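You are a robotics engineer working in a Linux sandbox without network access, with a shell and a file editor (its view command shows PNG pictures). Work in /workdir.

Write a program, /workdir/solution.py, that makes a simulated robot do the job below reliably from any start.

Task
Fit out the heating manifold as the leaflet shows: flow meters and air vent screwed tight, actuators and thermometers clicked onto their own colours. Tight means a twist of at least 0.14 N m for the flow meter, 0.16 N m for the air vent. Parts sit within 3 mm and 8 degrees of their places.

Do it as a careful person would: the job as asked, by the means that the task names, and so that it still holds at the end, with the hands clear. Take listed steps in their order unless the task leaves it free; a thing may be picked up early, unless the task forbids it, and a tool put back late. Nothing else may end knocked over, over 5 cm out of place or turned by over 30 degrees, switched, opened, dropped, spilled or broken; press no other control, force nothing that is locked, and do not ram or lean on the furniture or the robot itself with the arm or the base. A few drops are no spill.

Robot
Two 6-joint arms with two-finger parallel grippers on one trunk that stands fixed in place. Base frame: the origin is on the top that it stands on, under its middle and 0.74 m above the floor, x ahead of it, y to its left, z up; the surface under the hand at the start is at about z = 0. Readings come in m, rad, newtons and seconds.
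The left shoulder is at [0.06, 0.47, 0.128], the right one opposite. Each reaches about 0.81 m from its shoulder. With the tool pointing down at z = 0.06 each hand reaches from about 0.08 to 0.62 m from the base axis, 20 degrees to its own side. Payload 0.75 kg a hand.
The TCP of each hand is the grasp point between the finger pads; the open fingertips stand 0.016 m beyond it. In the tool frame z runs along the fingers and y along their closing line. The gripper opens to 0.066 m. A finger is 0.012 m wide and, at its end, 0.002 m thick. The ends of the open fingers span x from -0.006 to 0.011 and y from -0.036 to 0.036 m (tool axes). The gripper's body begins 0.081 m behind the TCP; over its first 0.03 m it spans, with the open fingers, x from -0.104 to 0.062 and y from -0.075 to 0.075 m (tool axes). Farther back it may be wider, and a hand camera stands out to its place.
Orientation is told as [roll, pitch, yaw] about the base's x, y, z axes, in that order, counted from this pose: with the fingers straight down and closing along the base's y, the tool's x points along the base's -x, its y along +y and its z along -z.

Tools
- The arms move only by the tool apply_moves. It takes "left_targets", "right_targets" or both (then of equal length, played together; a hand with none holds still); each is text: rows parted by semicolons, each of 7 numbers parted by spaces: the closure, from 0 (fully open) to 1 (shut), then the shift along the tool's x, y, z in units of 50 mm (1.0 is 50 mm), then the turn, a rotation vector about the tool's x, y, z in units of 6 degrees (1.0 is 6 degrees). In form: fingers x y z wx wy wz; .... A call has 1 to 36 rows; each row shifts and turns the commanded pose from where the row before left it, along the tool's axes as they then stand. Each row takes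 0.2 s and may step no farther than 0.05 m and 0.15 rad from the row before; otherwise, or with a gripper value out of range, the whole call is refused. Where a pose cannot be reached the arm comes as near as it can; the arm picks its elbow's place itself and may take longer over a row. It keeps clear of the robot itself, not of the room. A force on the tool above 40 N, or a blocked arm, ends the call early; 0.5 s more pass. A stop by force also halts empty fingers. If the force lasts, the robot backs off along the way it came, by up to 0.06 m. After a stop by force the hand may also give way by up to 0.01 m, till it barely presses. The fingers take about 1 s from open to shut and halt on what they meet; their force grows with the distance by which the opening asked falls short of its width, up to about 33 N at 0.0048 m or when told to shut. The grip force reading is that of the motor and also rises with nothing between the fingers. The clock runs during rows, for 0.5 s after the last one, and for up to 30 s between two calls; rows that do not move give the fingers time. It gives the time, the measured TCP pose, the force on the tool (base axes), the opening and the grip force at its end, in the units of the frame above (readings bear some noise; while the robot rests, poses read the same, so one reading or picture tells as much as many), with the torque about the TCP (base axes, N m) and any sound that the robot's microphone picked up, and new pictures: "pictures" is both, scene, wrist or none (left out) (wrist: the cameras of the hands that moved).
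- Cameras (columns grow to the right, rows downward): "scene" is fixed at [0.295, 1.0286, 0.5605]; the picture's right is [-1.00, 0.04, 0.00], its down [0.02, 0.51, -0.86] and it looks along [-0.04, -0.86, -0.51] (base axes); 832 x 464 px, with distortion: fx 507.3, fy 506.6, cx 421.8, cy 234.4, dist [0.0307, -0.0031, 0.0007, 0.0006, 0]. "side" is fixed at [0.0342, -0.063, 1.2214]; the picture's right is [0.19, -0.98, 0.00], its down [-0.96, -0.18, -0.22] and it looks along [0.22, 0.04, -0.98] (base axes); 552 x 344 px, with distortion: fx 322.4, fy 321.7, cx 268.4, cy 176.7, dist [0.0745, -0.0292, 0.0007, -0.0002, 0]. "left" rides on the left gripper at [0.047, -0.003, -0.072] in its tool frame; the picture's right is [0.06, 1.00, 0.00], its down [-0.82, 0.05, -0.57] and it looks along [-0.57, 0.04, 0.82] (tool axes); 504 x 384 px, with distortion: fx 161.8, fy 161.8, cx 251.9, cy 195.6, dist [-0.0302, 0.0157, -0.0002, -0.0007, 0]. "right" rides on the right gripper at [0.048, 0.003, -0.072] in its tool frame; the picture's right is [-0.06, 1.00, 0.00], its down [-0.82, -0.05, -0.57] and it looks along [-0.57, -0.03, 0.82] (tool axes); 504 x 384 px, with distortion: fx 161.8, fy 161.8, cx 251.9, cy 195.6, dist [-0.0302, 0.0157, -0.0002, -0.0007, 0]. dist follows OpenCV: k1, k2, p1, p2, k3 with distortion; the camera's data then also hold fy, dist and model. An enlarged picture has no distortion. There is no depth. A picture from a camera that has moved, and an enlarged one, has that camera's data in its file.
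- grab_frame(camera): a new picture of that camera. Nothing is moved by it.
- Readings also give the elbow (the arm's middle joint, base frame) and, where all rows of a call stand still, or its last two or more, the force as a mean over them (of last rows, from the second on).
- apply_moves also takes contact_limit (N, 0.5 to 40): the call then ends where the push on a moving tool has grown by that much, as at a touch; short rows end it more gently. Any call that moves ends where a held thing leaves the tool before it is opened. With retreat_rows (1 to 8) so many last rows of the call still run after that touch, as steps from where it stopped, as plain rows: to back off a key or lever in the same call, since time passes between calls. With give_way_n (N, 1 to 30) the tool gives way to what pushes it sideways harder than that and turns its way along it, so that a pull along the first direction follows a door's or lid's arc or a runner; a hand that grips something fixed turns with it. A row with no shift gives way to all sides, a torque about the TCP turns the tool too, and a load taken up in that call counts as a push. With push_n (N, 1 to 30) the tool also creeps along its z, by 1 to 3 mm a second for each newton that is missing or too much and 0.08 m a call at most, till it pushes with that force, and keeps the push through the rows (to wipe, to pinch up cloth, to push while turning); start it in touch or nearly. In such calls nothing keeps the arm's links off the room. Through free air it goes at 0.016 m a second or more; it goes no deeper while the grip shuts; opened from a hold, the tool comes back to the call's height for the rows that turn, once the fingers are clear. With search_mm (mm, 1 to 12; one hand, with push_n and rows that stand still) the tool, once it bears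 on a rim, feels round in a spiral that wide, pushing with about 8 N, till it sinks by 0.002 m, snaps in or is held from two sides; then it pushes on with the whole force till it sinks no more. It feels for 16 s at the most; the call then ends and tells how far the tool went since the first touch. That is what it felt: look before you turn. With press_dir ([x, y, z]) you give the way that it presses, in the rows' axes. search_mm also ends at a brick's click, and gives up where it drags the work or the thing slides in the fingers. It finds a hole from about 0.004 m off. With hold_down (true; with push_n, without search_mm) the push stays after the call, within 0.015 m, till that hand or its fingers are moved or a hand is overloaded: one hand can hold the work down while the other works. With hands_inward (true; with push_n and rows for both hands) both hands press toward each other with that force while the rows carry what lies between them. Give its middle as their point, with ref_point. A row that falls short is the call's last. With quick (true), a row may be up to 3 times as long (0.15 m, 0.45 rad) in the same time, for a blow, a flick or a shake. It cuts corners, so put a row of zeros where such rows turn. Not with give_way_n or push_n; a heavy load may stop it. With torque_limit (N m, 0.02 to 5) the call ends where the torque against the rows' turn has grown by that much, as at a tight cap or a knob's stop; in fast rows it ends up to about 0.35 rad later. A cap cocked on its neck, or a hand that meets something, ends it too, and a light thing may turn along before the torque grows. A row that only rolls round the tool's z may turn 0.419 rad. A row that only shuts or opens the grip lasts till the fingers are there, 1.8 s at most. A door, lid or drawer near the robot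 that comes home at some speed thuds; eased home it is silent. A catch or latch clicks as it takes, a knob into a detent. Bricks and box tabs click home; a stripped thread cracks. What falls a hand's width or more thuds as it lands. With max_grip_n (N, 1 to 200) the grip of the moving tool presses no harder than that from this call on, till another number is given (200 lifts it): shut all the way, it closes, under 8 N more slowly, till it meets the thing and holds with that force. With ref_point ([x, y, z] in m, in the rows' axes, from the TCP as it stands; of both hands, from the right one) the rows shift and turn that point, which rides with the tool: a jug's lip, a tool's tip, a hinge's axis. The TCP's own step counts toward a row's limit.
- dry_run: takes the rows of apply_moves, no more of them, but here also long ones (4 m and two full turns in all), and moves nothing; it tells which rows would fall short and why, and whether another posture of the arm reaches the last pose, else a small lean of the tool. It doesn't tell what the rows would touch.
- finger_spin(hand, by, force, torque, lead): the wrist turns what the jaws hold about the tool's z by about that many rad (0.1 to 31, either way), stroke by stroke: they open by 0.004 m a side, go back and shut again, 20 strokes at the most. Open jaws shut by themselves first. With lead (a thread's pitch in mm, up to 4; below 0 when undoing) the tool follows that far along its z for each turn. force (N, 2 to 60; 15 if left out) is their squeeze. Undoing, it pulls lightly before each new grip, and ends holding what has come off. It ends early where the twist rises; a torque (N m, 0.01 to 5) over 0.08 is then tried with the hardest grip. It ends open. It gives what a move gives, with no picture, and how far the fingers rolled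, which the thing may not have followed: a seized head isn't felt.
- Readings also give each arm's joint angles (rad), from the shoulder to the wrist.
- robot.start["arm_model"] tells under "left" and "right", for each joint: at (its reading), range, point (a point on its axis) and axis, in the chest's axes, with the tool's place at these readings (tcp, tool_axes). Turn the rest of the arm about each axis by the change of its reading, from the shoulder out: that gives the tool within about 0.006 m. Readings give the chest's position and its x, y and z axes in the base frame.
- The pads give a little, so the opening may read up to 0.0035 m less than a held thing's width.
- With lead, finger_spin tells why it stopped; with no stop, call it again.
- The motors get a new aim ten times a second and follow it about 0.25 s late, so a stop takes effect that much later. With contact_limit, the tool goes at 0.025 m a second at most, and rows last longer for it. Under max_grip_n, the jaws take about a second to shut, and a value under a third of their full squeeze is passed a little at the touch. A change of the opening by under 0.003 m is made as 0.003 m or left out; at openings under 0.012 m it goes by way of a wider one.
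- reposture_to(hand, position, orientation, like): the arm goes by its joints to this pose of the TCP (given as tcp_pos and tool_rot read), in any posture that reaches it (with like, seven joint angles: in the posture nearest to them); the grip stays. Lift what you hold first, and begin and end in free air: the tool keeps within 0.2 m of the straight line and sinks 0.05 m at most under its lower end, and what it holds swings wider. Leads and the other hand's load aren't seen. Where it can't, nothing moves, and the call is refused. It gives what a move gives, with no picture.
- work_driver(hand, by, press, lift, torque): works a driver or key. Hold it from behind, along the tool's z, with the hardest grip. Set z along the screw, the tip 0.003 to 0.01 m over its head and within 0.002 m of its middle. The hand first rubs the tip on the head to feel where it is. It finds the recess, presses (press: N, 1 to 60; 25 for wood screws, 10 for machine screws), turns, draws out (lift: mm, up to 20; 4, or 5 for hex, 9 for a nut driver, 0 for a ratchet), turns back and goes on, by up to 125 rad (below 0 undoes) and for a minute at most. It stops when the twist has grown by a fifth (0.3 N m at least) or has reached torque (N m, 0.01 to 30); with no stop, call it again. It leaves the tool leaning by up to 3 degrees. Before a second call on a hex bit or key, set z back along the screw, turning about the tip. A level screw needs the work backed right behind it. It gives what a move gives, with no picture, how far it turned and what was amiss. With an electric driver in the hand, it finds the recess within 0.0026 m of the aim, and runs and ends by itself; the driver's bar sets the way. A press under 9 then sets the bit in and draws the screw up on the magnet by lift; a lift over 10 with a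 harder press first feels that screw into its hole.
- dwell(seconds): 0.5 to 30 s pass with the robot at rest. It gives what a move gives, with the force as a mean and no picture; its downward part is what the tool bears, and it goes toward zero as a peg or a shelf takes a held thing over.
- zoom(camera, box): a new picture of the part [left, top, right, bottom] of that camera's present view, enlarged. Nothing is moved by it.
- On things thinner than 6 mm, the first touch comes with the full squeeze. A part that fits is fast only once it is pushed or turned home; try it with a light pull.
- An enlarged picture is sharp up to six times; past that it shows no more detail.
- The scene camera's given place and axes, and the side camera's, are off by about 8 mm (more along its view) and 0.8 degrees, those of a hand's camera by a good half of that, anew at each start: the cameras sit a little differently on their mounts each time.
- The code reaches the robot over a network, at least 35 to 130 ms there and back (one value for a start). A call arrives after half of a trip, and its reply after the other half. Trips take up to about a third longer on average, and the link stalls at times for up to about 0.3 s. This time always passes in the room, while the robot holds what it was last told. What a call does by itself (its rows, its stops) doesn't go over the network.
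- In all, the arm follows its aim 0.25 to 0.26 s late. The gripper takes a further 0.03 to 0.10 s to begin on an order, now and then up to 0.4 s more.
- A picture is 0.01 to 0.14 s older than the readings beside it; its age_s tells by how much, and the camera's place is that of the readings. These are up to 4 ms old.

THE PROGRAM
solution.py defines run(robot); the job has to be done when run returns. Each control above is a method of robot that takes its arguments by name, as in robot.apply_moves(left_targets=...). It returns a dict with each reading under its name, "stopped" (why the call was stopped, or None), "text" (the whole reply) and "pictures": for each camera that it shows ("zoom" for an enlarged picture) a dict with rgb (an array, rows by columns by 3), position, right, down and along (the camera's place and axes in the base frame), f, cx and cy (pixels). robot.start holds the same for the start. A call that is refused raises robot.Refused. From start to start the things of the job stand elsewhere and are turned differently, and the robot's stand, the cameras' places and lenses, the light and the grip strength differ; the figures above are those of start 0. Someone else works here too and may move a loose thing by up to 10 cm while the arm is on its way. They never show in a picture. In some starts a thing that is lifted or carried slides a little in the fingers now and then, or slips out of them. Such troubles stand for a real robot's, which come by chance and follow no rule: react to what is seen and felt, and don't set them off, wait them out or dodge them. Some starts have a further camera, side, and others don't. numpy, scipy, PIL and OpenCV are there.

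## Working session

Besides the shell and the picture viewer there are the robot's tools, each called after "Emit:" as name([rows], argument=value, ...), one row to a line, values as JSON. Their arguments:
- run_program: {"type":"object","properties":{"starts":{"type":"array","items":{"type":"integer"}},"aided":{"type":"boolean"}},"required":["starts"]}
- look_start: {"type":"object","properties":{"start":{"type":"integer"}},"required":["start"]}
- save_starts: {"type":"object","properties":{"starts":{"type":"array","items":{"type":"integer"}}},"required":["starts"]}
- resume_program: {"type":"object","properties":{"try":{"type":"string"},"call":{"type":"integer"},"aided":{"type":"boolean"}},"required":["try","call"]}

Start 0 reads:
time_s: 0.0
left_tcp_pos: [0.3022, 0.3547, 0.3004]
left_tool_rot: [0.007, 0.013, 0.0]
left_contact_force: [0.7, -0.7, -0.5]
left_moment: [0.01, -0.04, -0.06]
left_finger_gap: 0.066
left_gripper_force: 0.1
left_joint angles: [0.445, -0.265, 0.0, 1.611, -0.002, 1.812, 0.445]
left_elbow: [0.0408, 0.4788, 0.433]
right_tcp_pos: [0.3001, -0.4703, 0.3241]
right_tool_rot: [-0.004, 0.014, 0.0]
right_contact_force: [0.1, -0.2, -0.6]
right_moment: [0.03, -0.03, 0.0]
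right_finger_gap: 0.066
right_gripper_force: 0.1
right_joint angles: [0.002, -0.333, 0.0, 1.59, -0.003, 1.901, 0.0]
right_elbow: [0.0179, -0.4698, 0.431]
chest position: [0.0, 0.0001, 0.1279]
chest axes: [[1.0, 0.0, 0.0], [0.0, 1.0, 0.0], [0.0, 0.0, 1.0]]
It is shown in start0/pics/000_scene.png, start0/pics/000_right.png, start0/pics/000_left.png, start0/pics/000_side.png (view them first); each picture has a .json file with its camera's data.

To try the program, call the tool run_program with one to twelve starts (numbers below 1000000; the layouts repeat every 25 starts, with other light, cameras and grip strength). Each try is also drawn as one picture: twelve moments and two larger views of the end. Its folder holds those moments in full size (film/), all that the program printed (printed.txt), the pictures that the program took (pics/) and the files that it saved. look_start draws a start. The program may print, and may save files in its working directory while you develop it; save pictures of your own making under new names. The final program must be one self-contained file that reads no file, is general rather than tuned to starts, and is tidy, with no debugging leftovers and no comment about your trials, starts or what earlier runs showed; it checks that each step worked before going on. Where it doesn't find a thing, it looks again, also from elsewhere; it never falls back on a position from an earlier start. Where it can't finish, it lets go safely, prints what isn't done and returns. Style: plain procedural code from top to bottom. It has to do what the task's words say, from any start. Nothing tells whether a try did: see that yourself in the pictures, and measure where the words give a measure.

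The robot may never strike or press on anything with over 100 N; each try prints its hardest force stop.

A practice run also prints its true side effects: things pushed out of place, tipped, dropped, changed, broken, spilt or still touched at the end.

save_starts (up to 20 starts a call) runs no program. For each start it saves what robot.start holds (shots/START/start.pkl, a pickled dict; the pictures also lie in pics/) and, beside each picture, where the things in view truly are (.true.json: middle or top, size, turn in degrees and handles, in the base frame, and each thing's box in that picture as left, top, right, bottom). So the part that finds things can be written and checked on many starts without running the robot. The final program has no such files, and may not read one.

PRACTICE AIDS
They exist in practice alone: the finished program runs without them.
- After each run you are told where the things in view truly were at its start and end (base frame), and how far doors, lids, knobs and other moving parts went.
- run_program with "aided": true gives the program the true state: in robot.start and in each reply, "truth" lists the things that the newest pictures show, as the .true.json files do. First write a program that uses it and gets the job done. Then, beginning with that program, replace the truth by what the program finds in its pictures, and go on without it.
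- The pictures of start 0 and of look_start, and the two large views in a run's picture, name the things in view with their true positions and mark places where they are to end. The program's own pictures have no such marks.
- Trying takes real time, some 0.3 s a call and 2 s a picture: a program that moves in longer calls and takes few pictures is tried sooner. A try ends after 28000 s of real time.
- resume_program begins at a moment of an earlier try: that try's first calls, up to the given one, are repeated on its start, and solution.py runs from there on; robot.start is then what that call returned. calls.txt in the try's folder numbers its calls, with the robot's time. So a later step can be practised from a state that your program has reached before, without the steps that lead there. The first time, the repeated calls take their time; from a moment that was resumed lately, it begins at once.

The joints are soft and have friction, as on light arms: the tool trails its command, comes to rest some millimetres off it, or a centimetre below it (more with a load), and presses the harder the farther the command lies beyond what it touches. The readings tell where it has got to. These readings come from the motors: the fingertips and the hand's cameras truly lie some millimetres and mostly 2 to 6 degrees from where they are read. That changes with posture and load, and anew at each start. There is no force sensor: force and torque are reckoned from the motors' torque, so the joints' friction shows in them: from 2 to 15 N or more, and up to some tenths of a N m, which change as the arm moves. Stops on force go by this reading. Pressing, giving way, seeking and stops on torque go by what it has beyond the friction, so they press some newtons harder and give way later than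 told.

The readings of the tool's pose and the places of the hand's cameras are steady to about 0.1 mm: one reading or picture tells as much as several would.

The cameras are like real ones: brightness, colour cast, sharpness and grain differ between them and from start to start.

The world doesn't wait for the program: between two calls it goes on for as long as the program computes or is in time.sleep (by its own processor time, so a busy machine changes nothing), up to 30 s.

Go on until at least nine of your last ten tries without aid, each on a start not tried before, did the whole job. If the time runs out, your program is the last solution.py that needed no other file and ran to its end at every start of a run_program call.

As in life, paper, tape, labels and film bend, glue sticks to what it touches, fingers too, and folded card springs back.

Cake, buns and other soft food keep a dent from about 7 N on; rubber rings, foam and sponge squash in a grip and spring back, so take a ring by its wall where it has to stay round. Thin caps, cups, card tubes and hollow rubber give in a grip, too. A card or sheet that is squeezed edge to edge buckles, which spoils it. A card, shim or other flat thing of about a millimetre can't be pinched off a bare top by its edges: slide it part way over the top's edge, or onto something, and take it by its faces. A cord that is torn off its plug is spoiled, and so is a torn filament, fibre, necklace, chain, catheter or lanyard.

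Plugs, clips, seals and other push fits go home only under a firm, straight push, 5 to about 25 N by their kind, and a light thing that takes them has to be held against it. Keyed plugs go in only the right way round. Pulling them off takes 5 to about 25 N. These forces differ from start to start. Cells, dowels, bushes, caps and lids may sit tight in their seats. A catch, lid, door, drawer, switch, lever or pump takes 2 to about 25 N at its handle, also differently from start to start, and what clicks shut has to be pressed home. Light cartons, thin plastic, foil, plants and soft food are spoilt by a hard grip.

```bash
cd /workdir; ls -laR . | head -60; cat start0/pics/*.json; nproc; free -g; python3 -c "import cv2, numpy, scipy; print(cv2.__version__, numpy.__version__, scipy.__version__)"; pip list 2>/dev/null
```

```text
.:
total 16
drwxr-xr-x  4 agent agent 4096 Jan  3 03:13 .
drwxr-xr-x 22 root  root  4096 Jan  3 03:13 ..
drwxr-xr-x  2 agent agent 4096 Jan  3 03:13 pics
drwxr-xr-x  3 agent agent 4096 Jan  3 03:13 start0

./pics:
total 8
drwxr-xr-x 2 agent agent 4096 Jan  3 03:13 .
drwxr-xr-x 4 agent agent 4096 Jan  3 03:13 ..

./start0:
total 12
drwxr-xr-x 3 agent agent 4096 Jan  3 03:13 .
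drwxr-xr-x 4 agent agent 4096 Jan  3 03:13 ..
drwxr-xr-x 2 agent agent 4096 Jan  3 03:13 pics

./start0/pics:
total 1420
drwxr-xr-x 2 agent agent   4096 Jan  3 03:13 .
drwxr-xr-x 3 agent agent   4096 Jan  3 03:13 ..
-rw-r--r-- 1 agent agent    274 Jan  1  1970 000_left.json
-rw-r--r-- 1 agent agent 248283 Jan  1  1970 000_left.png
-rw-r--r-- 1 agent agent    280 Jan  1  1970 000_right.json
-rw-r--r-- 1 agent agent 293889 Jan  1  1970 000_right.png
-rw-r--r-- 1 agent agent    275 Jan  1  1970 000_scene.json
-rw-r--r-- 1 agent agent 593110 Jan  1  1970 000_scene.png
-rw-r--r-- 1 agent agent    276 Jan  1  1970 000_side.json
-rw-r--r-- 1 agent agent 286878 Jan  1  1970 000_side.png
{"position": [0.2549, 0.3508, 0.3739], "right": [-0.0616, 0.998, 0.01], "down": [0.8243, 0.0453, 0.5643], "along": [0.5628, 0.043, -0.8254], "f": 161.8, "cx": 251.9, "cy": 195.6, "fy": 161.8, "dist": [-0.0302, 0.0157, -0.0002, -0.0007, 0], "model": "radial", "age_s": 0.024}{"position": [0.2542, -0.467, 0.3961], "right": [0.0577, 0.9983, -0.0027], "down": [0.8253, -0.0462, 0.5628], "along": [0.5617, -0.0347, -0.8266], "f": 161.8, "cx": 251.9, "cy": 195.6, "fy": 161.8, "dist": [-0.0302, 0.0157, -0.0002, -0.0007, 0], "model": "radial", "age_s": 0.053}{"position": [0.295, 1.0286, 0.5605], "right": [-0.9991, 0.0417, 0.0], "down": [0.0214, 0.5118, -0.8588], "along": [-0.0358, -0.8581, -0.5123], "f": 507.3, "cx": 421.8, "cy": 234.4, "fy": 506.6, "dist": [0.0307, -0.0031, 0.0007, 0.0006, 0], "model": "radial", "age_s": 0.092}{"position": [0.0342, -0.063, 1.2214], "right": [0.1855, -0.9827, 0.0], "down": [-0.9588, -0.181, -0.2189], "along": [0.2151, 0.0406, -0.9757], "f": 322.4, "cx": 268.4, "cy": 176.7, "fy": 321.7, "dist": [0.0745, -0.0292, 0.0007, -0.0002, 0], "model": "radial", "age_s": 0.122}2
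               total        used        free      shared  buff/cache   available
Mem:               3           0           3           0           0           3
Swap:              0           0           0
4.12.0 2.3.5 1.16.1
```

View /workdir/start0/pics/000_scene.png

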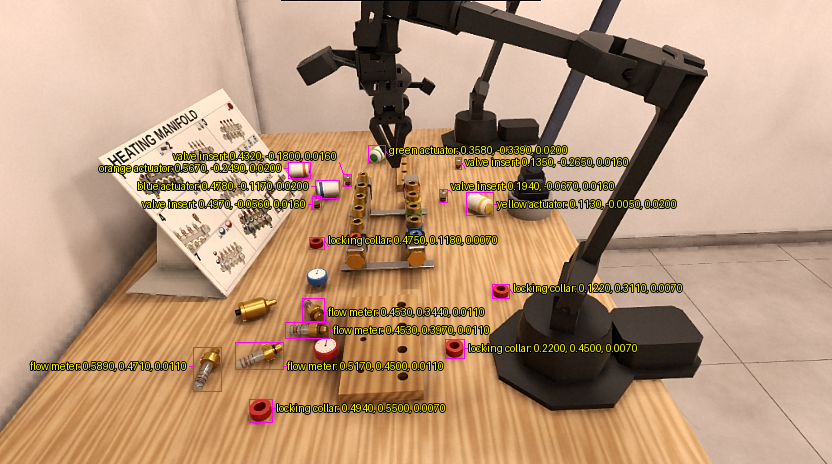

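View /workdir/start0/pics/000_side.png

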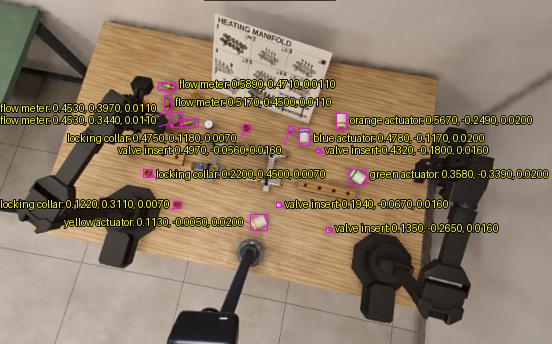

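View /workdir/start0/pics/000_left.png

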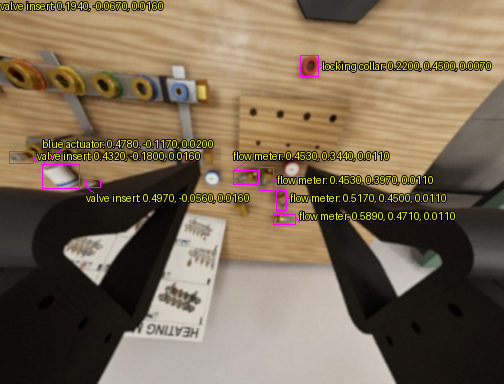

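View /workdir/start0/pics/000_right.png

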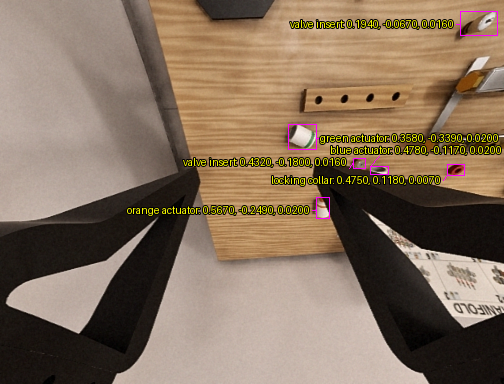

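Emit:
save_starts(starts=[0,1,2,3,4,5,6,7,8,9,10,11,12])

```text
shots/0: start.pkl, pics/000_scene.true.json, pics/000_right.true.json, pics/000_left.true.json, pics/000_side.true.json
shots/1: start.pkl, pics/000_scene.true.json, pics/000_right.true.json, pics/000_left.true.json, pics/000_side.true.json
shots/2: start.pkl, pics/000_scene.true.json, pics/000_right.true.json, pics/000_left.true.json, pics/000_side.true.json
shots/3: start.pkl, pics/000_scene.true.json, pics/000_right.true.json, pics/000_left.true.json, pics/000_side.true.json
shots/4: start.pkl, pics/000_scene.true.json, pics/000_right.true.json, pics/000_left.true.json, pics/000_side.true.json
shots/5: start.pkl, pics/000_scene.true.json, pics/000_right.true.json, pics/000_left.true.json, pics/000_side.true.json
shots/6: start.pkl, pics/000_scene.true.json, pics/000_right.true.json, pics/000_left.true.json, pics/000_side.true.json
shots/7: start.pkl, pics/000_scene.true.json, pics/000_right.true.json, pics/000_left.true.json, pics/000_side.true.json
shots/8: start.pkl, pics/000_scene.true.json, pics/000_right.true.json, pics/000_left.true.json, pics/000_side.true.json
shots/9: start.pkl, pics/000_scene.true.json, pics/000_right.true.json, pics/000_left.true.json, pics/000_side.true.json
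shots/10: start.pkl, pics/000_scene.true.json, pics/000_right.true.json, pics/000_left.true.json, pics/000_side.true.json
shots/11: start.pkl, pics/000_scene.true.json, pics/000_right.true.json, pics/000_left.true.json, pics/000_side.true.json
shots/12: start.pkl, pics/000_scene.true.json, pics/000_right.true.json, pics/000_left.true.json, pics/000_side.true.json
```

```bash
cd /workdir; cat > solution.py <<'EOF'
def run(robot):
    print({k:v for k,v in robot.start.items() if k not in ('pictures',)})
    r = robot.zoom(camera="scene", box=[90,80,330,310])
    print(r['text'])
    r = robot.zoom(camera="scene", box=[320,150,460,280])
    r = robot.zoom(camera="scene", box=[180,260,460,430])
    try:
        r = robot.zoom(camera="side", box=[205,10,345,130])
        r = robot.zoom(camera="side", box=[170,120,370,220])
    except Exception as e:
        print(e)
EOF
```

```text
(no output)
```

Emit:
run_program(starts=[0], aided=true)

```text
start 0: the program ran to its end; ended at 1 s after 5 calls; force stops 0; side effects: none; picture: runs/002_start0/film.png
truly, at the start (base frame, m): locking collar middle [0.122, 0.311, 0.007], turned -149.0 degrees; locking collar middle [0.475, 0.118, 0.007], turned -172.0 degrees; locking collar middle [0.494, 0.55, 0.007], turned -152.0 degrees; locking collar middle [0.22, 0.45, 0.007], turned 14.0 degrees; valve insert middle [0.135, -0.265, 0.016], turned 3.0 degrees; valve insert middle [0.497, -0.056, 0.016], turned -119.0 degrees; valve insert middle [0.194, -0.067, 0.016], turned -173.0 degrees; valve insert middle [0.432, -0.18, 0.016], turned -145.0 degrees; yellow actuator middle [0.113, -0.005, 0.02], turned 128.0 degrees; blue actuator middle [0.478, -0.117, 0.02], turned 9.0 degrees; green actuator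 middle [0.358, -0.339, 0.02], turned 65.0 degrees; orange actuator middle [0.567, -0.249, 0.02], turned -172.0 degrees; flow meter middle [0.589, 0.471, 0.011], turned 133.0 degrees; flow meter middle [0.517, 0.45, 0.011], turned -41.0 degrees; flow meter middle [0.453, 0.344, 0.011], turned -109.0 degrees; flow meter middle [0.453, 0.397, 0.011], turned 38.0 degrees
truly, at the end (base frame, m): locking collar middle [0.122, 0.311, 0.007], turned -149.0 degrees; locking collar middle [0.475, 0.118, 0.007], turned -172.0 degrees; locking collar middle [0.494, 0.55, 0.007], turned -152.0 degrees; locking collar middle [0.22, 0.45, 0.007], turned 14.0 degrees; valve insert middle [0.135, -0.265, 0.016], turned 3.0 degrees; valve insert middle [0.497, -0.056, 0.016], turned -119.0 degrees; valve insert middle [0.194, -0.067, 0.016], turned -173.0 degrees; valve insert middle [0.432, -0.18, 0.016], turned -145.0 degrees; yellow actuator middle [0.113, -0.005, 0.02], turned 128.0 degrees; blue actuator middle [0.478, -0.117, 0.02], turned 9.0 degrees; green actuator middle [0.358, -0.339, 0.02], turned 65.0 degrees; orange actuator middle [0.567, -0.249, 0.02], turned -172.0 degrees; flow meter middle [0.589, 0.471, 0.011], turned 133.0 degrees; flow meter middle [0.517, 0.45, 0.011], turned -41.0 degrees; flow meter middle [0.453, 0.344, 0.011], turned -109.0 degrees; flow meter middle [0.453, 0.397, 0.011], turned 38.0 degrees
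w': 9.0, 'tilt': 90, 'foot_top_z': [0.0, 0.039]}, {'name': 'green actuator', 'centre': [0.358, -0.339, 0.02], 'size': [0.039, 0.039, 0.055], 'yaw': 65.0, 'tilt': 90, 'foot_top_z': [0.0, 0.039]}, {'name': 'orange actuator', 'centre': [0.567, -0.249, 0.02], 'size': [0.039, 0.039, 0.055], 'yaw': -172.0, 'tilt': 90, 'foot_top_z': [0.0, 0.039]}, {'name': 'flow meter', 'centre': [0.589, 0.471, 0.011], 'size': [0.025, 0.025, 0.069], 'yaw': 133.0, 'tilt': 98, 'foot_top_z': [-0.008, 0.03]}, {'name': 'flow meter', 'centre': [0.517, 0.45, 0.011], 'size': [0.025, 0.025, 0.069], 'yaw': -41.0, 'tilt': 98, 'foot_top_z': [-0.009, 0.031]}, {'name': 'flow meter', 'centre': [0.453, 0.344, 0.011], 'size': [0.025, 0.025, 0.069], 'yaw': -109.0, 'tilt': 98, 'foot_top_z': [-0.008, 0.03]}, {'name': 'flow meter', 'centre': [0.453, 0.397, 0.011], 'size': [0.025, 0.025, 0.069], 'yaw': 38.0, 'tilt': 98, 'foot_top_z': [-0.008, 0.03]}], 'arm_model': {'left': {'at': [0.44558, -0.26529, 0.0, 1.61076, -0.00122, 1.812, 0.44488], 'range': [[-3.05433, 3.05433], [-1.81514, 1.22173], [0.0, 0.0], [0.03491, 3.10669], [-3.05433, 3.05433], [-1.8326, 2.19911], [-3.05433, 3.05433]], 'point': [[0.06, 0.47, -0.048], [0.06, 0.47, 0.0], [0.06, 0.47, 0.0], [0.0409, 0.4791, 0.3052], [0.2168, 0.3951, 0.3498], [0.3047, 0.3531, 0.3722], [0.3033, 0.3539, 0.2675]], 'axis': [[0.0, 0.0, -1.0], [0.4309, 0.9024, 0.0], [0.0, 0.0, 0.0], [0.4309, 0.9024, 0.0], [-0.8796, 0.42, -0.2235], [0.4307, 0.9025, 0.0011], [0.0138, -0.0078, 0.9999]], 'slides': [False, False, False, False, False, False, False], 'tcp': [0.3021, 0.3547, 0.1725], 'tool_axes': [[-0.9999, -0.0005, 0.013], [-0.0004, 1.0, 0.0078], [-0.013, 0.0078, -0.9999]]}, 'right': {'at': [0.0014, -0.33388, 0.0, 1.58965, -0.00332, 1.90119, -0.00087], 'range': [[-3.05433, 3.05433], [-1.81514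, 1.22173], [0.0, 0.0], [0.03491, 3.10669], [-3.05433, 3.05433], [-1.8326, 2.19911], [-3.05433, 3.05433]], 'point': [[0.06, -0.47, -0.048], [0.06, -0.47, 0.0], [0.06, -0.47, 0.0], [0.0179, -0.4701, 0.303], [0.2081, -0.4698, 0.365], [0.3032, -0.4696, 0.3959], [0.3016, -0.47, 0.2912]], 'axis': [[0.0, 0.0, 1.0], [-0.0015, 1.0, 0.0], [0.0, 0.0, 0.0], [-0.0015, 1.0, 0.0], [0.9508, 0.0014, 0.3098], [-0.0005, 1.0, -0.0031], [-0.0153, -0.0031, -0.9999]], 'slides': [False, False, False, False, False, False, False], 'tcp': [0.3002, -0.4703, 0.1962], 'tool_axes': [[-0.9999, -0.0004, 0.0145], [-0.0005, 1.0, -0.0031], [-0.0145, -0.0031, -0.9999]]}}}
2.01 times; it has an f, cx and cy of its own
```

```bash
cd /workdir; find runs -type f | head -50; cat runs/002_start0/printed.txt | head -c 3000; echo; cat shots/0/pics/000_scene.true.json; echo; cat runs/002_start0/calls.txt
```

```text
runs/002_start0/film/01_0s.png
runs/002_start0/film/06_1s.png
runs/002_start0/film/03_0s.png
runs/002_start0/film/08_1s.png
runs/002_start0/film/11_1s.png
runs/002_start0/film/02_0s.png
runs/002_start0/film/00_0s.png
runs/002_start0/film/04_0s.png
runs/002_start0/film/07_1s.png
runs/002_start0/film/10_1s.png
runs/002_start0/film/05_0s.png
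runs/002_start0/film/09_1s.png
runs/002_start0/calls.txt
runs/002_start0/solution.py
runs/002_start0/printed.txt
runs/002_start0/pics/004_zoom.png
runs/002_start0/pics/000_scene.png
runs/002_start0/pics/003_zoom.json
runs/002_start0/pics/005_zoom.png
runs/002_start0/pics/000_left.json
runs/002_start0/pics/000_left.png
runs/002_start0/pics/002_zoom.json
runs/002_start0/pics/000_scene.json
runs/002_start0/pics/000_right.png
runs/002_start0/pics/001_zoom.png
runs/002_start0/pics/001_zoom.json
runs/002_start0/pics/004_zoom.json
runs/002_start0/pics/000_side.json
runs/002_start0/pics/003_zoom.png
runs/002_start0/pics/002_zoom.png
runs/002_start0/pics/005_zoom.json
runs/002_start0/pics/000_right.json
runs/002_start0/pics/000_side.png
runs/002_start0/film.png
{'stopped': None, 'text': 'time_s: 0.0\nleft_tcp_pos: [0.3022, 0.3547, 0.3004]\nleft_tool_rot: [0.007, 0.013, 0.0]\nleft_contact_force: [0.7, -0.7, -0.5]\nleft_moment: [0.01, -0.04, -0.06]\nleft_finger_gap: 0.066\nleft_gripper_force: 0.1\nleft_joint angles: [0.445, -0.265, 0.0, 1.611, -0.002, 1.812, 0.445]\nleft_elbow: [0.0408, 0.4788, 0.433]\nright_tcp_pos: [0.3001, -0.4703, 0.3241]\nright_tool_rot: [-0.004, 0.014, 0.0]\nright_contact_force: [0.1, -0.2, -0.6]\nright_moment: [0.03, -0.03, 0.0]\nright_finger_gap: 0.066\nright_gripper_force: 0.1\nright_joint angles: [0.002, -0.333, 0.0, 1.59, -0.003, 1.901, 0.0]\nright_elbow: [0.0179, -0.4698, 0.431]\nchest position: [0.0, 0.0001, 0.1279]\nchest axes: [[1.0, 0.0, 0.0], [0.0, 1.0, 0.0], [0.0, 0.0, 1.0]]', 'time_s': 0.0, 'left_tcp_pos': [0.3022, 0.3547, 0.3004], 'left_tool_rot': [0.007, 0.013, 0.0], 'left_contact_force': [0.7, -0.7, -0.5], 'left_moment': [0.01, -0.04, -0.06], 'left_finger_gap': 0.066, 'left_gripper_force': 0.1, 'left_joint angles': [0.445, -0.265, 0.0, 1.611,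 -0.002, 1.812, 0.445], 'left_elbow': [0.0408, 0.4788, 0.433], 'right_tcp_pos': [0.3001, -0.4703, 0.3241], 'right_tool_rot': [-0.004, 0.014, 0.0], 'right_contact_force': [0.1, -0.2, -0.6], 'right_moment': [0.03, -0.03, 0.0], 'right_finger_gap': 0.066, 'right_gripper_force': 0.1, 'right_joint angles': [0.002, -0.333, 0.0, 1.59, -0.003, 1.901, 0.0], 'right_elbow': [0.0179, -0.4698, 0.431], 'chest position': [0.0, 0.0001, 0.1279], 'chest axes': [[1.0, 0.0, 0.0], [0.0, 1.0, 0.0], [0.0, 0.0, 1.0]], 'truth': [{'name': 'locking collar', 'centre': [0.122, 0.311, 0.007], 'size': [0.028, 0.028, 0.013], 'yaw': -149.0, 'tilt': 0, 'foot_top_z': [0.0, 0.013]}, {'name': 'locking collar', 'centre': [0.475, 0.118, 0.007], 'size': [0.028, 0.028, 0.013], 'yaw': -172.0, 'tilt': 0, 'foot_top_z': [0.0, 0.013]}, {'name': 'locking collar', 'centre': [0.494, 0.55, 0.007], 'size': [0.028, 0.028, 0.013], 'yaw': -152.0, 'tilt': 0, 'foot_top_z': [0.0, 0.013]}, {'name': 'locking collar', 'centre': [0.22, 0.45, 0.007], 'size': [0.028, 0.028, 0.013], 'yaw': 14.0, 'tilt': 0, 'foot_top_z': [0.0, 0.013]}, {'name': 'valve insert', 'centre': [0.135, -0.265, 0.016], 'size': [0.019, 0.019, 0.032], 'yaw': 3.0, 'tilt': 0, 'foot_top_z': [0.0, 0.032]}, {'name': 'valve insert', 'centre': [0.497, -0.056, 0.016], 'size': [0.019, 0.019, 0.032], 'yaw': -119.0, 'tilt': 0, 'foot_top_z': [0.0, 0.032]}, {'name': 'valve insert', 'centre': [0.194, -0.067, 0.016], 'size': [0.019, 0.019, 0.032], 'yaw': -173.0, 'tilt': 0, 'foot_top_z': [0.0, 0.032]}, {'name': 'valve insert', 'centre': [0.432, -0.18, 0.016], 'size': [0.019, 0.019, 0.032], 'yaw': -145.0, 'tilt': 0, 'foot_top_z': [0.0, 0.032]}, {'name': 'yellow actuator', 'centre': [0.113, -0.005, 0.02], 'size': [0.039, 0.039, 0.055], 'yaw': 128.0, 'tilt': 90, 'foot_top_z': [0.0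, 0.039]}, {'name': 'blue actuator', 'centre': [0.478, -0.117, 0.02], 'size': [0.039, 0.039, 0.055], 'yaw': 9.0, 'tilt': 90, 'foot_top_z': [0.0, 0.039]}, {'name': 
{"time_s": 0.0, "things": [{"name": "locking collar", "centre": [0.122, 0.311, 0.007], "size": [0.028, 0.028, 0.013], "yaw": -149.0, "tilt": 0, "foot_top_z": [0.0, 0.013], "box": [492, 284, 509, 298]}, {"name": "locking collar", "centre": [0.475, 0.118, 0.007], "size": [0.028, 0.028, 0.013], "yaw": -172.0, "tilt": 0, "foot_top_z": [0.0, 0.013], "box": [309, 237, 324, 249]}, {"name": "locking collar", "centre": [0.494, 0.55, 0.007], "size": [0.028, 0.028, 0.013], "yaw": -152.0, "tilt": 0, "foot_top_z": [0.0, 0.013], "box": [249, 399, 272, 422]}, {"name": "locking collar", "centre": [0.22, 0.45, 0.007], "size": [0.028, 0.028, 0.013], "yaw": 14.0, "tilt": 0, "foot_top_z": [0.0, 0.013], "box": [445, 339, 464, 358]}, {"name": "valve insert", "centre": [0.135, -0.265, 0.016], "size": [0.019, 0.019, 0.032], "yaw": 3.0, "tilt": 0, "foot_top_z": [0.0, 0.032], "box": [455, 157, 461, 169]}, {"name": "valve insert", "centre": [0.497, -0.056, 0.016], "size": [0.019, 0.019, 0.032], "yaw": -119.0, "tilt": 0, "foot_top_z": [0.0, 0.032], "box": [312, 196, 321, 209]}, {"name": "valve insert", "centre": [0.194, -0.067, 0.016], "size": [0.019, 0.019, 0.032], "yaw": -173.0, "tilt": 0, "foot_top_z": [0.0, 0.032], "box": [439, 189, 447, 202]}, {"name": "valve insert", "centre": [0.432, -0.18, 0.016], "size": [0.019, 0.019, 0.032], "yaw": -145.0, "tilt": 0, "foot_top_z": [0.0, 0.032], "box": [343, 174, 351, 186]}, {"name": "yellow actuator", "centre": [0.113, -0.005, 0.02], "size": [0.039, 0.039, 0.055], "yaw": 128.0, "tilt": 90, "foot_top_z": [0.0, 0.039], "box": [466, 192, 493, 215]}, {"name": "blue actuator", "centre": [0.478, -0.117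, 0.02], "size": [0.039, 0.039, 0.055], "yaw": 9.0, "tilt": 90, "foot_top_z": [0.0, 0.039], "box": [315, 180, 339, 198]}, {"name": "green actuator", "centre": [0.358, -0.339, 0.02], "size": [0.039, 0.039, 0.055], "yaw": 65.0, "tilt": 90, "foot_top_z": [0.0, 0.039], "box": [368, 145, 385, 163]}, {"name": "orange actuator", "centre": [0.567, -0.249, 0.02], "size": [0.039, 0.039, 0.055], "yaw": -172.0, "tilt": 90, "foot_top_z": [0.0, 0.039], "box": [288, 162, 310, 178]}, {"name": "flow meter", "centre": [0.589, 0.471, 0.011], "size": [0.025, 0.025, 0.069], "yaw": 133.0, "tilt": 98, "foot_top_z": [-0.008, 0.03], "box": [193, 347, 221, 391]}, {"name": "flow meter", "centre": [0.517, 0.45, 0.011], "size": [0.025, 0.025, 0.069], "yaw": -41.0, "tilt": 98, "foot_top_z": [-0.009, 0.031], "box": [235, 342, 283, 369]}, {"name": "flow meter", "centre": [0.453, 0.344, 0.011], "size": [0.025, 0.025, 0.069], "yaw": -109.0, "tilt": 98, "foot_top_z": [-0.008, 0.03], "box": [302, 298, 324, 321]}, {"name": "flow meter", "centre": [0.453, 0.397, 0.011], "size": [0.025, 0.025, 0.069], "yaw": 38.0, "tilt": 98, "foot_top_z": [-0.008, 0.03], "box": [285, 322, 329, 338]}]}
1 0.1 s zoom
2 0.2 s zoom
3 0.3 s zoom
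4 0.4 s zoom
5 0.5 s zoom
```

View /workdir/runs/002_start0/film.png

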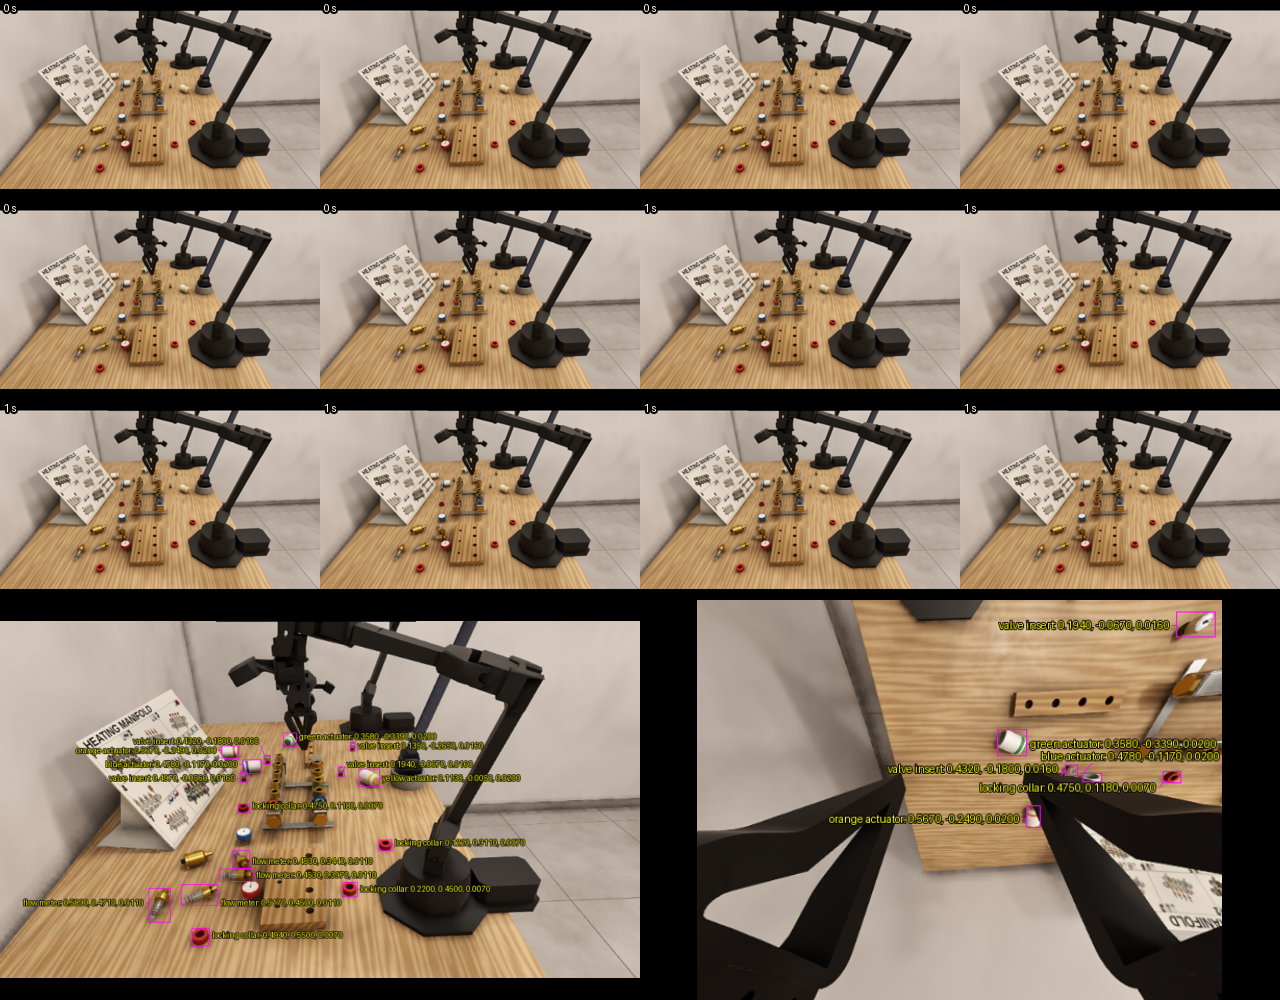

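View /workdir/runs/002_start0/pics/001_zoom.png

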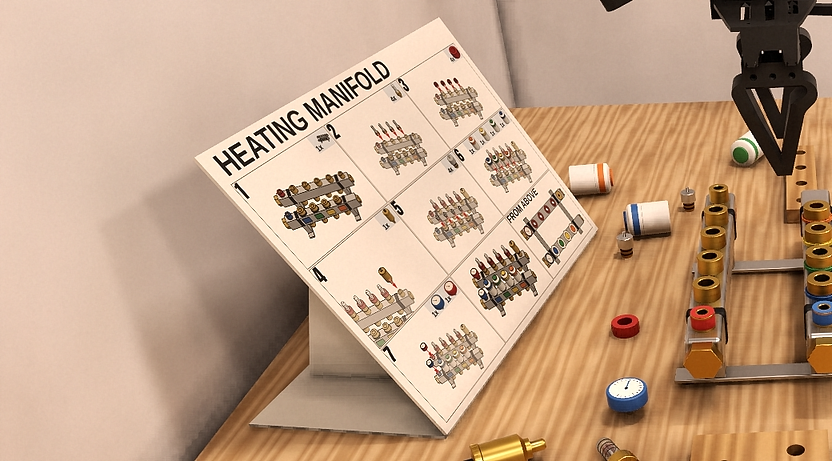

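View /workdir/runs/002_start0/pics/002_zoom.png

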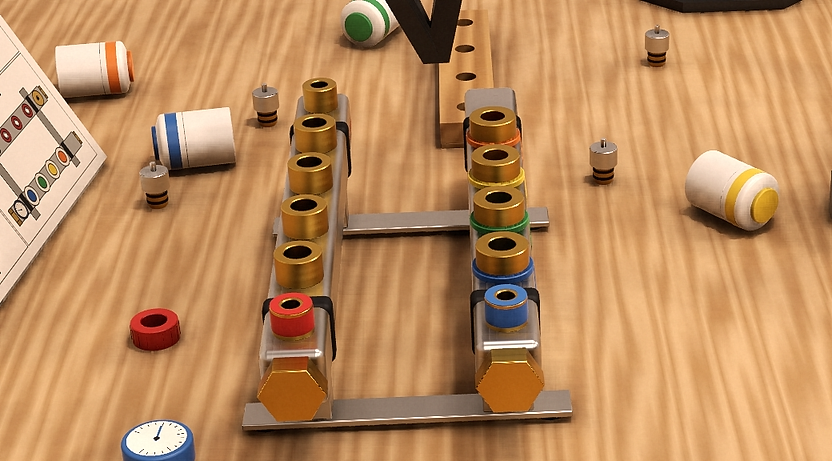

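View /workdir/runs/002_start0/pics/003_zoom.png

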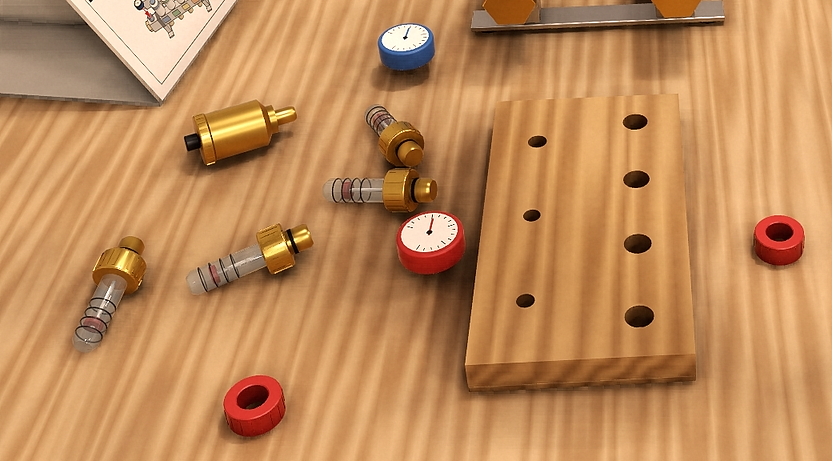

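View /workdir/runs/002_start0/pics/004_zoom.png

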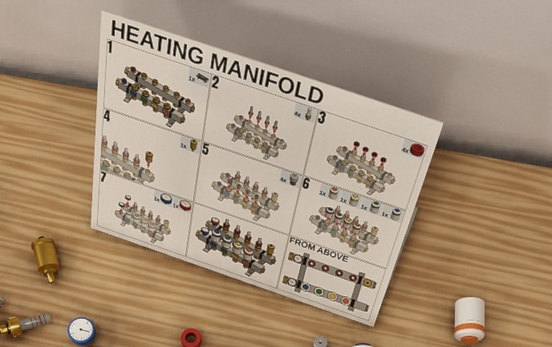

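View /workdir/runs/002_start0/pics/005_zoom.png

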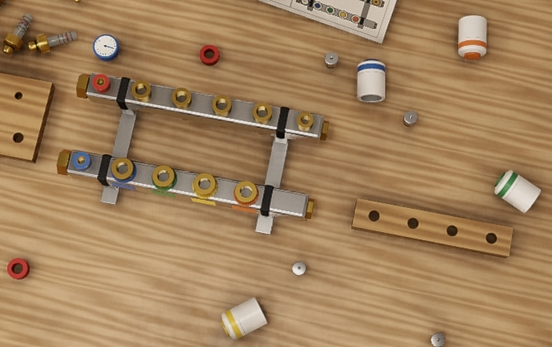

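```bash
cd /workdir; cat > solution.py <<'EOF'
def run(robot):
    for box in ([212,25,270,60],[250,30,308,66],[280,40,338,76],[210,50,268,86],[245,55,303,91],[275,62,333,98],[208,70,266,106],[240,78,298,114],[272,88,330,124]):
        robot.zoom(camera="side", box=box)
    for box in ([110,130,250,210],[170,100,310,180],[140,190,280,270],[180,160,320,240],[170,220,310,300]):
        robot.zoom(camera="scene", box=box)
EOF
python3 - <<'EOF'
import pickle, numpy as np, cv2
ims=[]
for s in range(1,13):
    d=pickle.load(open(f'shots/{s}/start.pkl','rb'))
    print(s, list(d['pictures'].keys()), d['left_tcp_pos'], d['right_tcp_pos'], d['chest position'], {k:(v['rgb'].shape, v['position'], v['along'], v['f']) for k,v in d['pictures'].items() if k in('scene','side')})
    ims.append(d['pictures']['scene']['rgb'])
print(d['pictures']['scene'].keys())
for k in range(2):
    g=np.vstack([np.hstack([cv2.resize(i,(832,464)) for i in ims[6*k+2*r:6*k+2*r+2]]) for r in range(3)])
    cv2.imwrite(f'/tmp/m{k}.png', g[...,::-1])
EOF
```

```text
1 ['scene', 'right', 'left', 'side'] [0.343, 0.0811, 0.2573] [0.2995, -0.1877, 0.3051] [-0.0001, -0.0003, 0.1279] {'scene': ((464, 832, 3), array([0.6351, 0.8294, 0.4316]), array([-0.3506, -0.8469, -0.3999]), 550.4), 'side': ((344, 552, 3), array([-0.1087, -0.321 ,  1.5523]), array([ 0.2869,  0.106 , -0.9521]), 463.1)}
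2 ['scene', 'right', 'left', 'side'] [0.339, 0.097, 0.2571] [0.3116, -0.1648, 0.2584] [0.0, 0.0001, 0.128] {'scene': ((464, 832, 3), array([ 0.408 , -0.2112,  1.2181]), array([-0.0608,  0.1074, -0.9924]), 411.3), 'side': ((344, 552, 3), array([-0.1457,  0.6826,  1.2953]), array([ 0.2918, -0.4508, -0.8436]), 463.1)}
3 ['scene', 'right', 'left', 'side'] [0.3392, 0.0973, 0.2573] [0.3017, -0.1843, 0.2968] [0.0001, 0.0, 0.1281] {'scene': ((464, 832, 3), array([0.2919, 0.846 , 0.4533]), array([-0.1318, -0.8861, -0.4443]), 575.6), 'side': ((344, 552, 3), array([-0.0092, -0.5015,  1.1685]), array([ 0.1661,  0.2756, -0.9468]), 337.9)}
4 ['scene', 'right', 'left', 'side'] [0.3102, 0.1687, 0.2579] [0.2705, -0.1004, 0.2799] [0.0, -0.0002, 0.1281] {'scene': ((464, 832, 3), array([0.7168, 0.9187, 0.343 ]), array([-0.4458, -0.8579, -0.2555]), 552.3), 'side': ((344, 552, 3), array([-0.081 , -0.0444,  1.4654]), array([ 0.259 ,  0.0369, -0.9652]), 463.1)}
5 ['scene', 'right', 'left', 'side'] [0.3653, 0.3852, 0.2898] [0.3004, -0.4701, 0.3247] [-0.0001, 0.0001, 0.1281] {'scene': ((464, 832, 3), array([0.1262, 0.9862, 0.5548]), array([ 0.1069, -0.8466, -0.5214]), 580.8), 'side': ((344, 552, 3), array([-0.1362,  0.2207,  1.2012]), array([ 0.3158, -0.187 , -0.9302]), 429.0)}
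6 ['scene', 'right', 'left', 'side'] [0.3477, 0.057, 0.2571] [0.3133, -0.1614, 0.2581] [-0.0, 0.0001, 0.1281] {'scene': ((464, 832, 3), array([0.6077, 0.7747, 0.526 ]), array([-0.3549, -0.7978, -0.4874]), 499.1), 'side': ((344, 552, 3), array([-0.1842, -0.0031,  1.5025]), array([ 0.3024, -0.0758, -0.9502]), 463.1)}
7 ['scene', 'right', 'left', 'side'] [0.2963, 0.1928, 0.2842] [0.344, -0.0794, 0.2575] [0.0001, 0.0, 0.1279] {'scene': ((464, 832, 3), array([0.6957, 0.9654, 0.4791]), array([-0.4264, -0.8066, -0.4095]), 498.0), 'side': ((344, 552, 3), array([-0.1408, -0.2655,  1.4737]), array([ 0.3081,  0.1534, -0.9389]), 436.4)}
8 ['scene', 'right', 'left', 'side'] [0.337, 0.1017, 0.2573] [0.2974, -0.1911, 0.2965] [0.0002, 0.0001, 0.128] {'scene': ((464, 832, 3), array([0.1203, 0.9007, 0.3659]), array([ 0.2335, -0.9191, -0.3175]), 621.8), 'side': ((344, 552, 3), array([-0.0926, -0.1512,  1.5104]), array([ 0.2646,  0.0705, -0.9618]), 463.1)}
9 ['scene', 'right', 'left', 'side'] [0.3118, 0.1657, 0.2578] [0.2742, -0.0901, 0.2942] [-0.0001, 0.0, 0.1281] {'scene': ((464, 832, 3), array([ 0.6661, -0.9289,  0.5762]), array([-0.4336,  0.7421, -0.5112]), 520.9), 'side': ((344, 552, 3), array([-0.1233, -0.4244,  1.5007]), array([ 0.2122,  0.2601, -0.942 ]), 398.1)}
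10 ['scene', 'right', 'left', 'side'] [0.3368, 0.248, 0.2587] [0.3005, -0.4703, 0.3247] [0.0, -0.0, 0.1282] {'scene': ((464, 832, 3), array([0.062 , 1.0775, 0.48  ]), array([ 0.3025, -0.8512, -0.429 ]), 469.7), 'side': ((344, 552, 3), array([-0.1568,  0.3886,  1.4943]), array([ 0.3178, -0.168 , -0.9332]), 463.1)}
11 ['scene', 'right', 'left', 'side'] [0.3334, 0.3024, 0.2597] [0.2856, -0.0404, 0.2576] [0.0002, 0.0001, 0.128] {'scene': ((464, 832, 3), array([0.6785, 1.0408, 0.3656]), array([-0.4879, -0.8263, -0.2813]), 544.5), 'side': ((344, 552, 3), array([-0.0459,  0.0121,  1.1864]), array([ 0.3271,  0.0738, -0.9421]), 386.1)}
12 ['scene', 'right', 'left', 'side'] [0.3136, 0.2767, 0.3246] [0.2852, -0.0432, 0.2573] [-0.0001, -0.0001, 0.1282] {'scene': ((464, 832, 3), array([0.0496, 0.9715, 0.5818]), array([ 0.3119, -0.7904, -0.5272]), 621.8), 'side': ((344, 552, 3), array([-0.0602,  0.2261,  1.5453]), array([ 0.2804, -0.0833, -0.9563]), 463.1)}
dict_keys(['position', 'right', 'down', 'along', 'f', 'cx', 'cy', 'fy', 'dist', 'model', 'age_s', 'rgb'])
```

Emit:
run_program(starts=[0])

```text
start 0: the program ran to its end; ended at 1 s after 14 calls; force stops 0; side effects: none; picture: runs/003_start0/film.png
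truly, at the start (base frame, m): locking collar middle [0.122, 0.311, 0.007], turned -149.0 degrees; locking collar middle [0.475, 0.118, 0.007], turned -172.0 degrees; locking collar middle [0.494, 0.55, 0.007], turned -152.0 degrees; locking collar middle [0.22, 0.45, 0.007], turned 14.0 degrees; valve insert middle [0.135, -0.265, 0.016], turned 3.0 degrees; valve insert middle [0.497, -0.056, 0.016], turned -119.0 degrees; valve insert middle [0.194, -0.067, 0.016], turned -173.0 degrees; valve insert middle [0.432, -0.18, 0.016], turned -145.0 degrees; yellow actuator middle [0.113, -0.005, 0.02], turned 128.0 degrees; blue actuator middle [0.478, -0.117, 0.02], turned 9.0 degrees; green actuator middle [0.358, -0.339, 0.02], turned 65.0 degrees; orange actuator middle [0.567, -0.249, 0.02], turned -172.0 degrees; flow meter middle [0.589, 0.471, 0.011], turned 133.0 degrees; flow meter middle [0.517, 0.45, 0.011], turned -41.0 degrees; flow meter middle [0.453, 0.344, 0.011], turned -109.0 degrees; flow meter middle [0.453, 0.397, 0.011], turned 38.0 degrees
truly, at the end (base frame, m): locking collar middle [0.122, 0.311, 0.007], turned -149.0 degrees; locking collar middle [0.475, 0.118, 0.007], turned -172.0 degrees; locking collar middle [0.494, 0.55, 0.007], turned -152.0 degrees; locking collar middle [0.22, 0.45, 0.007], turned 14.0 degrees; valve insert middle [0.135, -0.265, 0.016], turned 3.0 degrees; valve insert middle [0.497, -0.056, 0.016], turned -119.0 degrees; valve insert middle [0.194, -0.067, 0.016], turned -173.0 degrees; valve insert middle [0.432, -0.18, 0.016], turned -145.0 degrees; yellow actuator middle [0.113, -0.005, 0.02], turned 128.0 degrees; blue actuator middle [0.478, -0.117, 0.02], turned 9.0 degrees; green actuator middle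 [0.358, -0.339, 0.02], turned 65.0 degrees; orange actuator middle [0.567, -0.249, 0.02], turned -172.0 degrees; flow meter middle [0.589, 0.471, 0.011], turned 133.0 degrees; flow meter middle [0.517, 0.45, 0.011], turned -41.0 degrees; flow meter middle [0.453, 0.344, 0.011], turned -109.0 degrees; flow meter middle [0.453, 0.397, 0.011], turned 38.0 degrees
```

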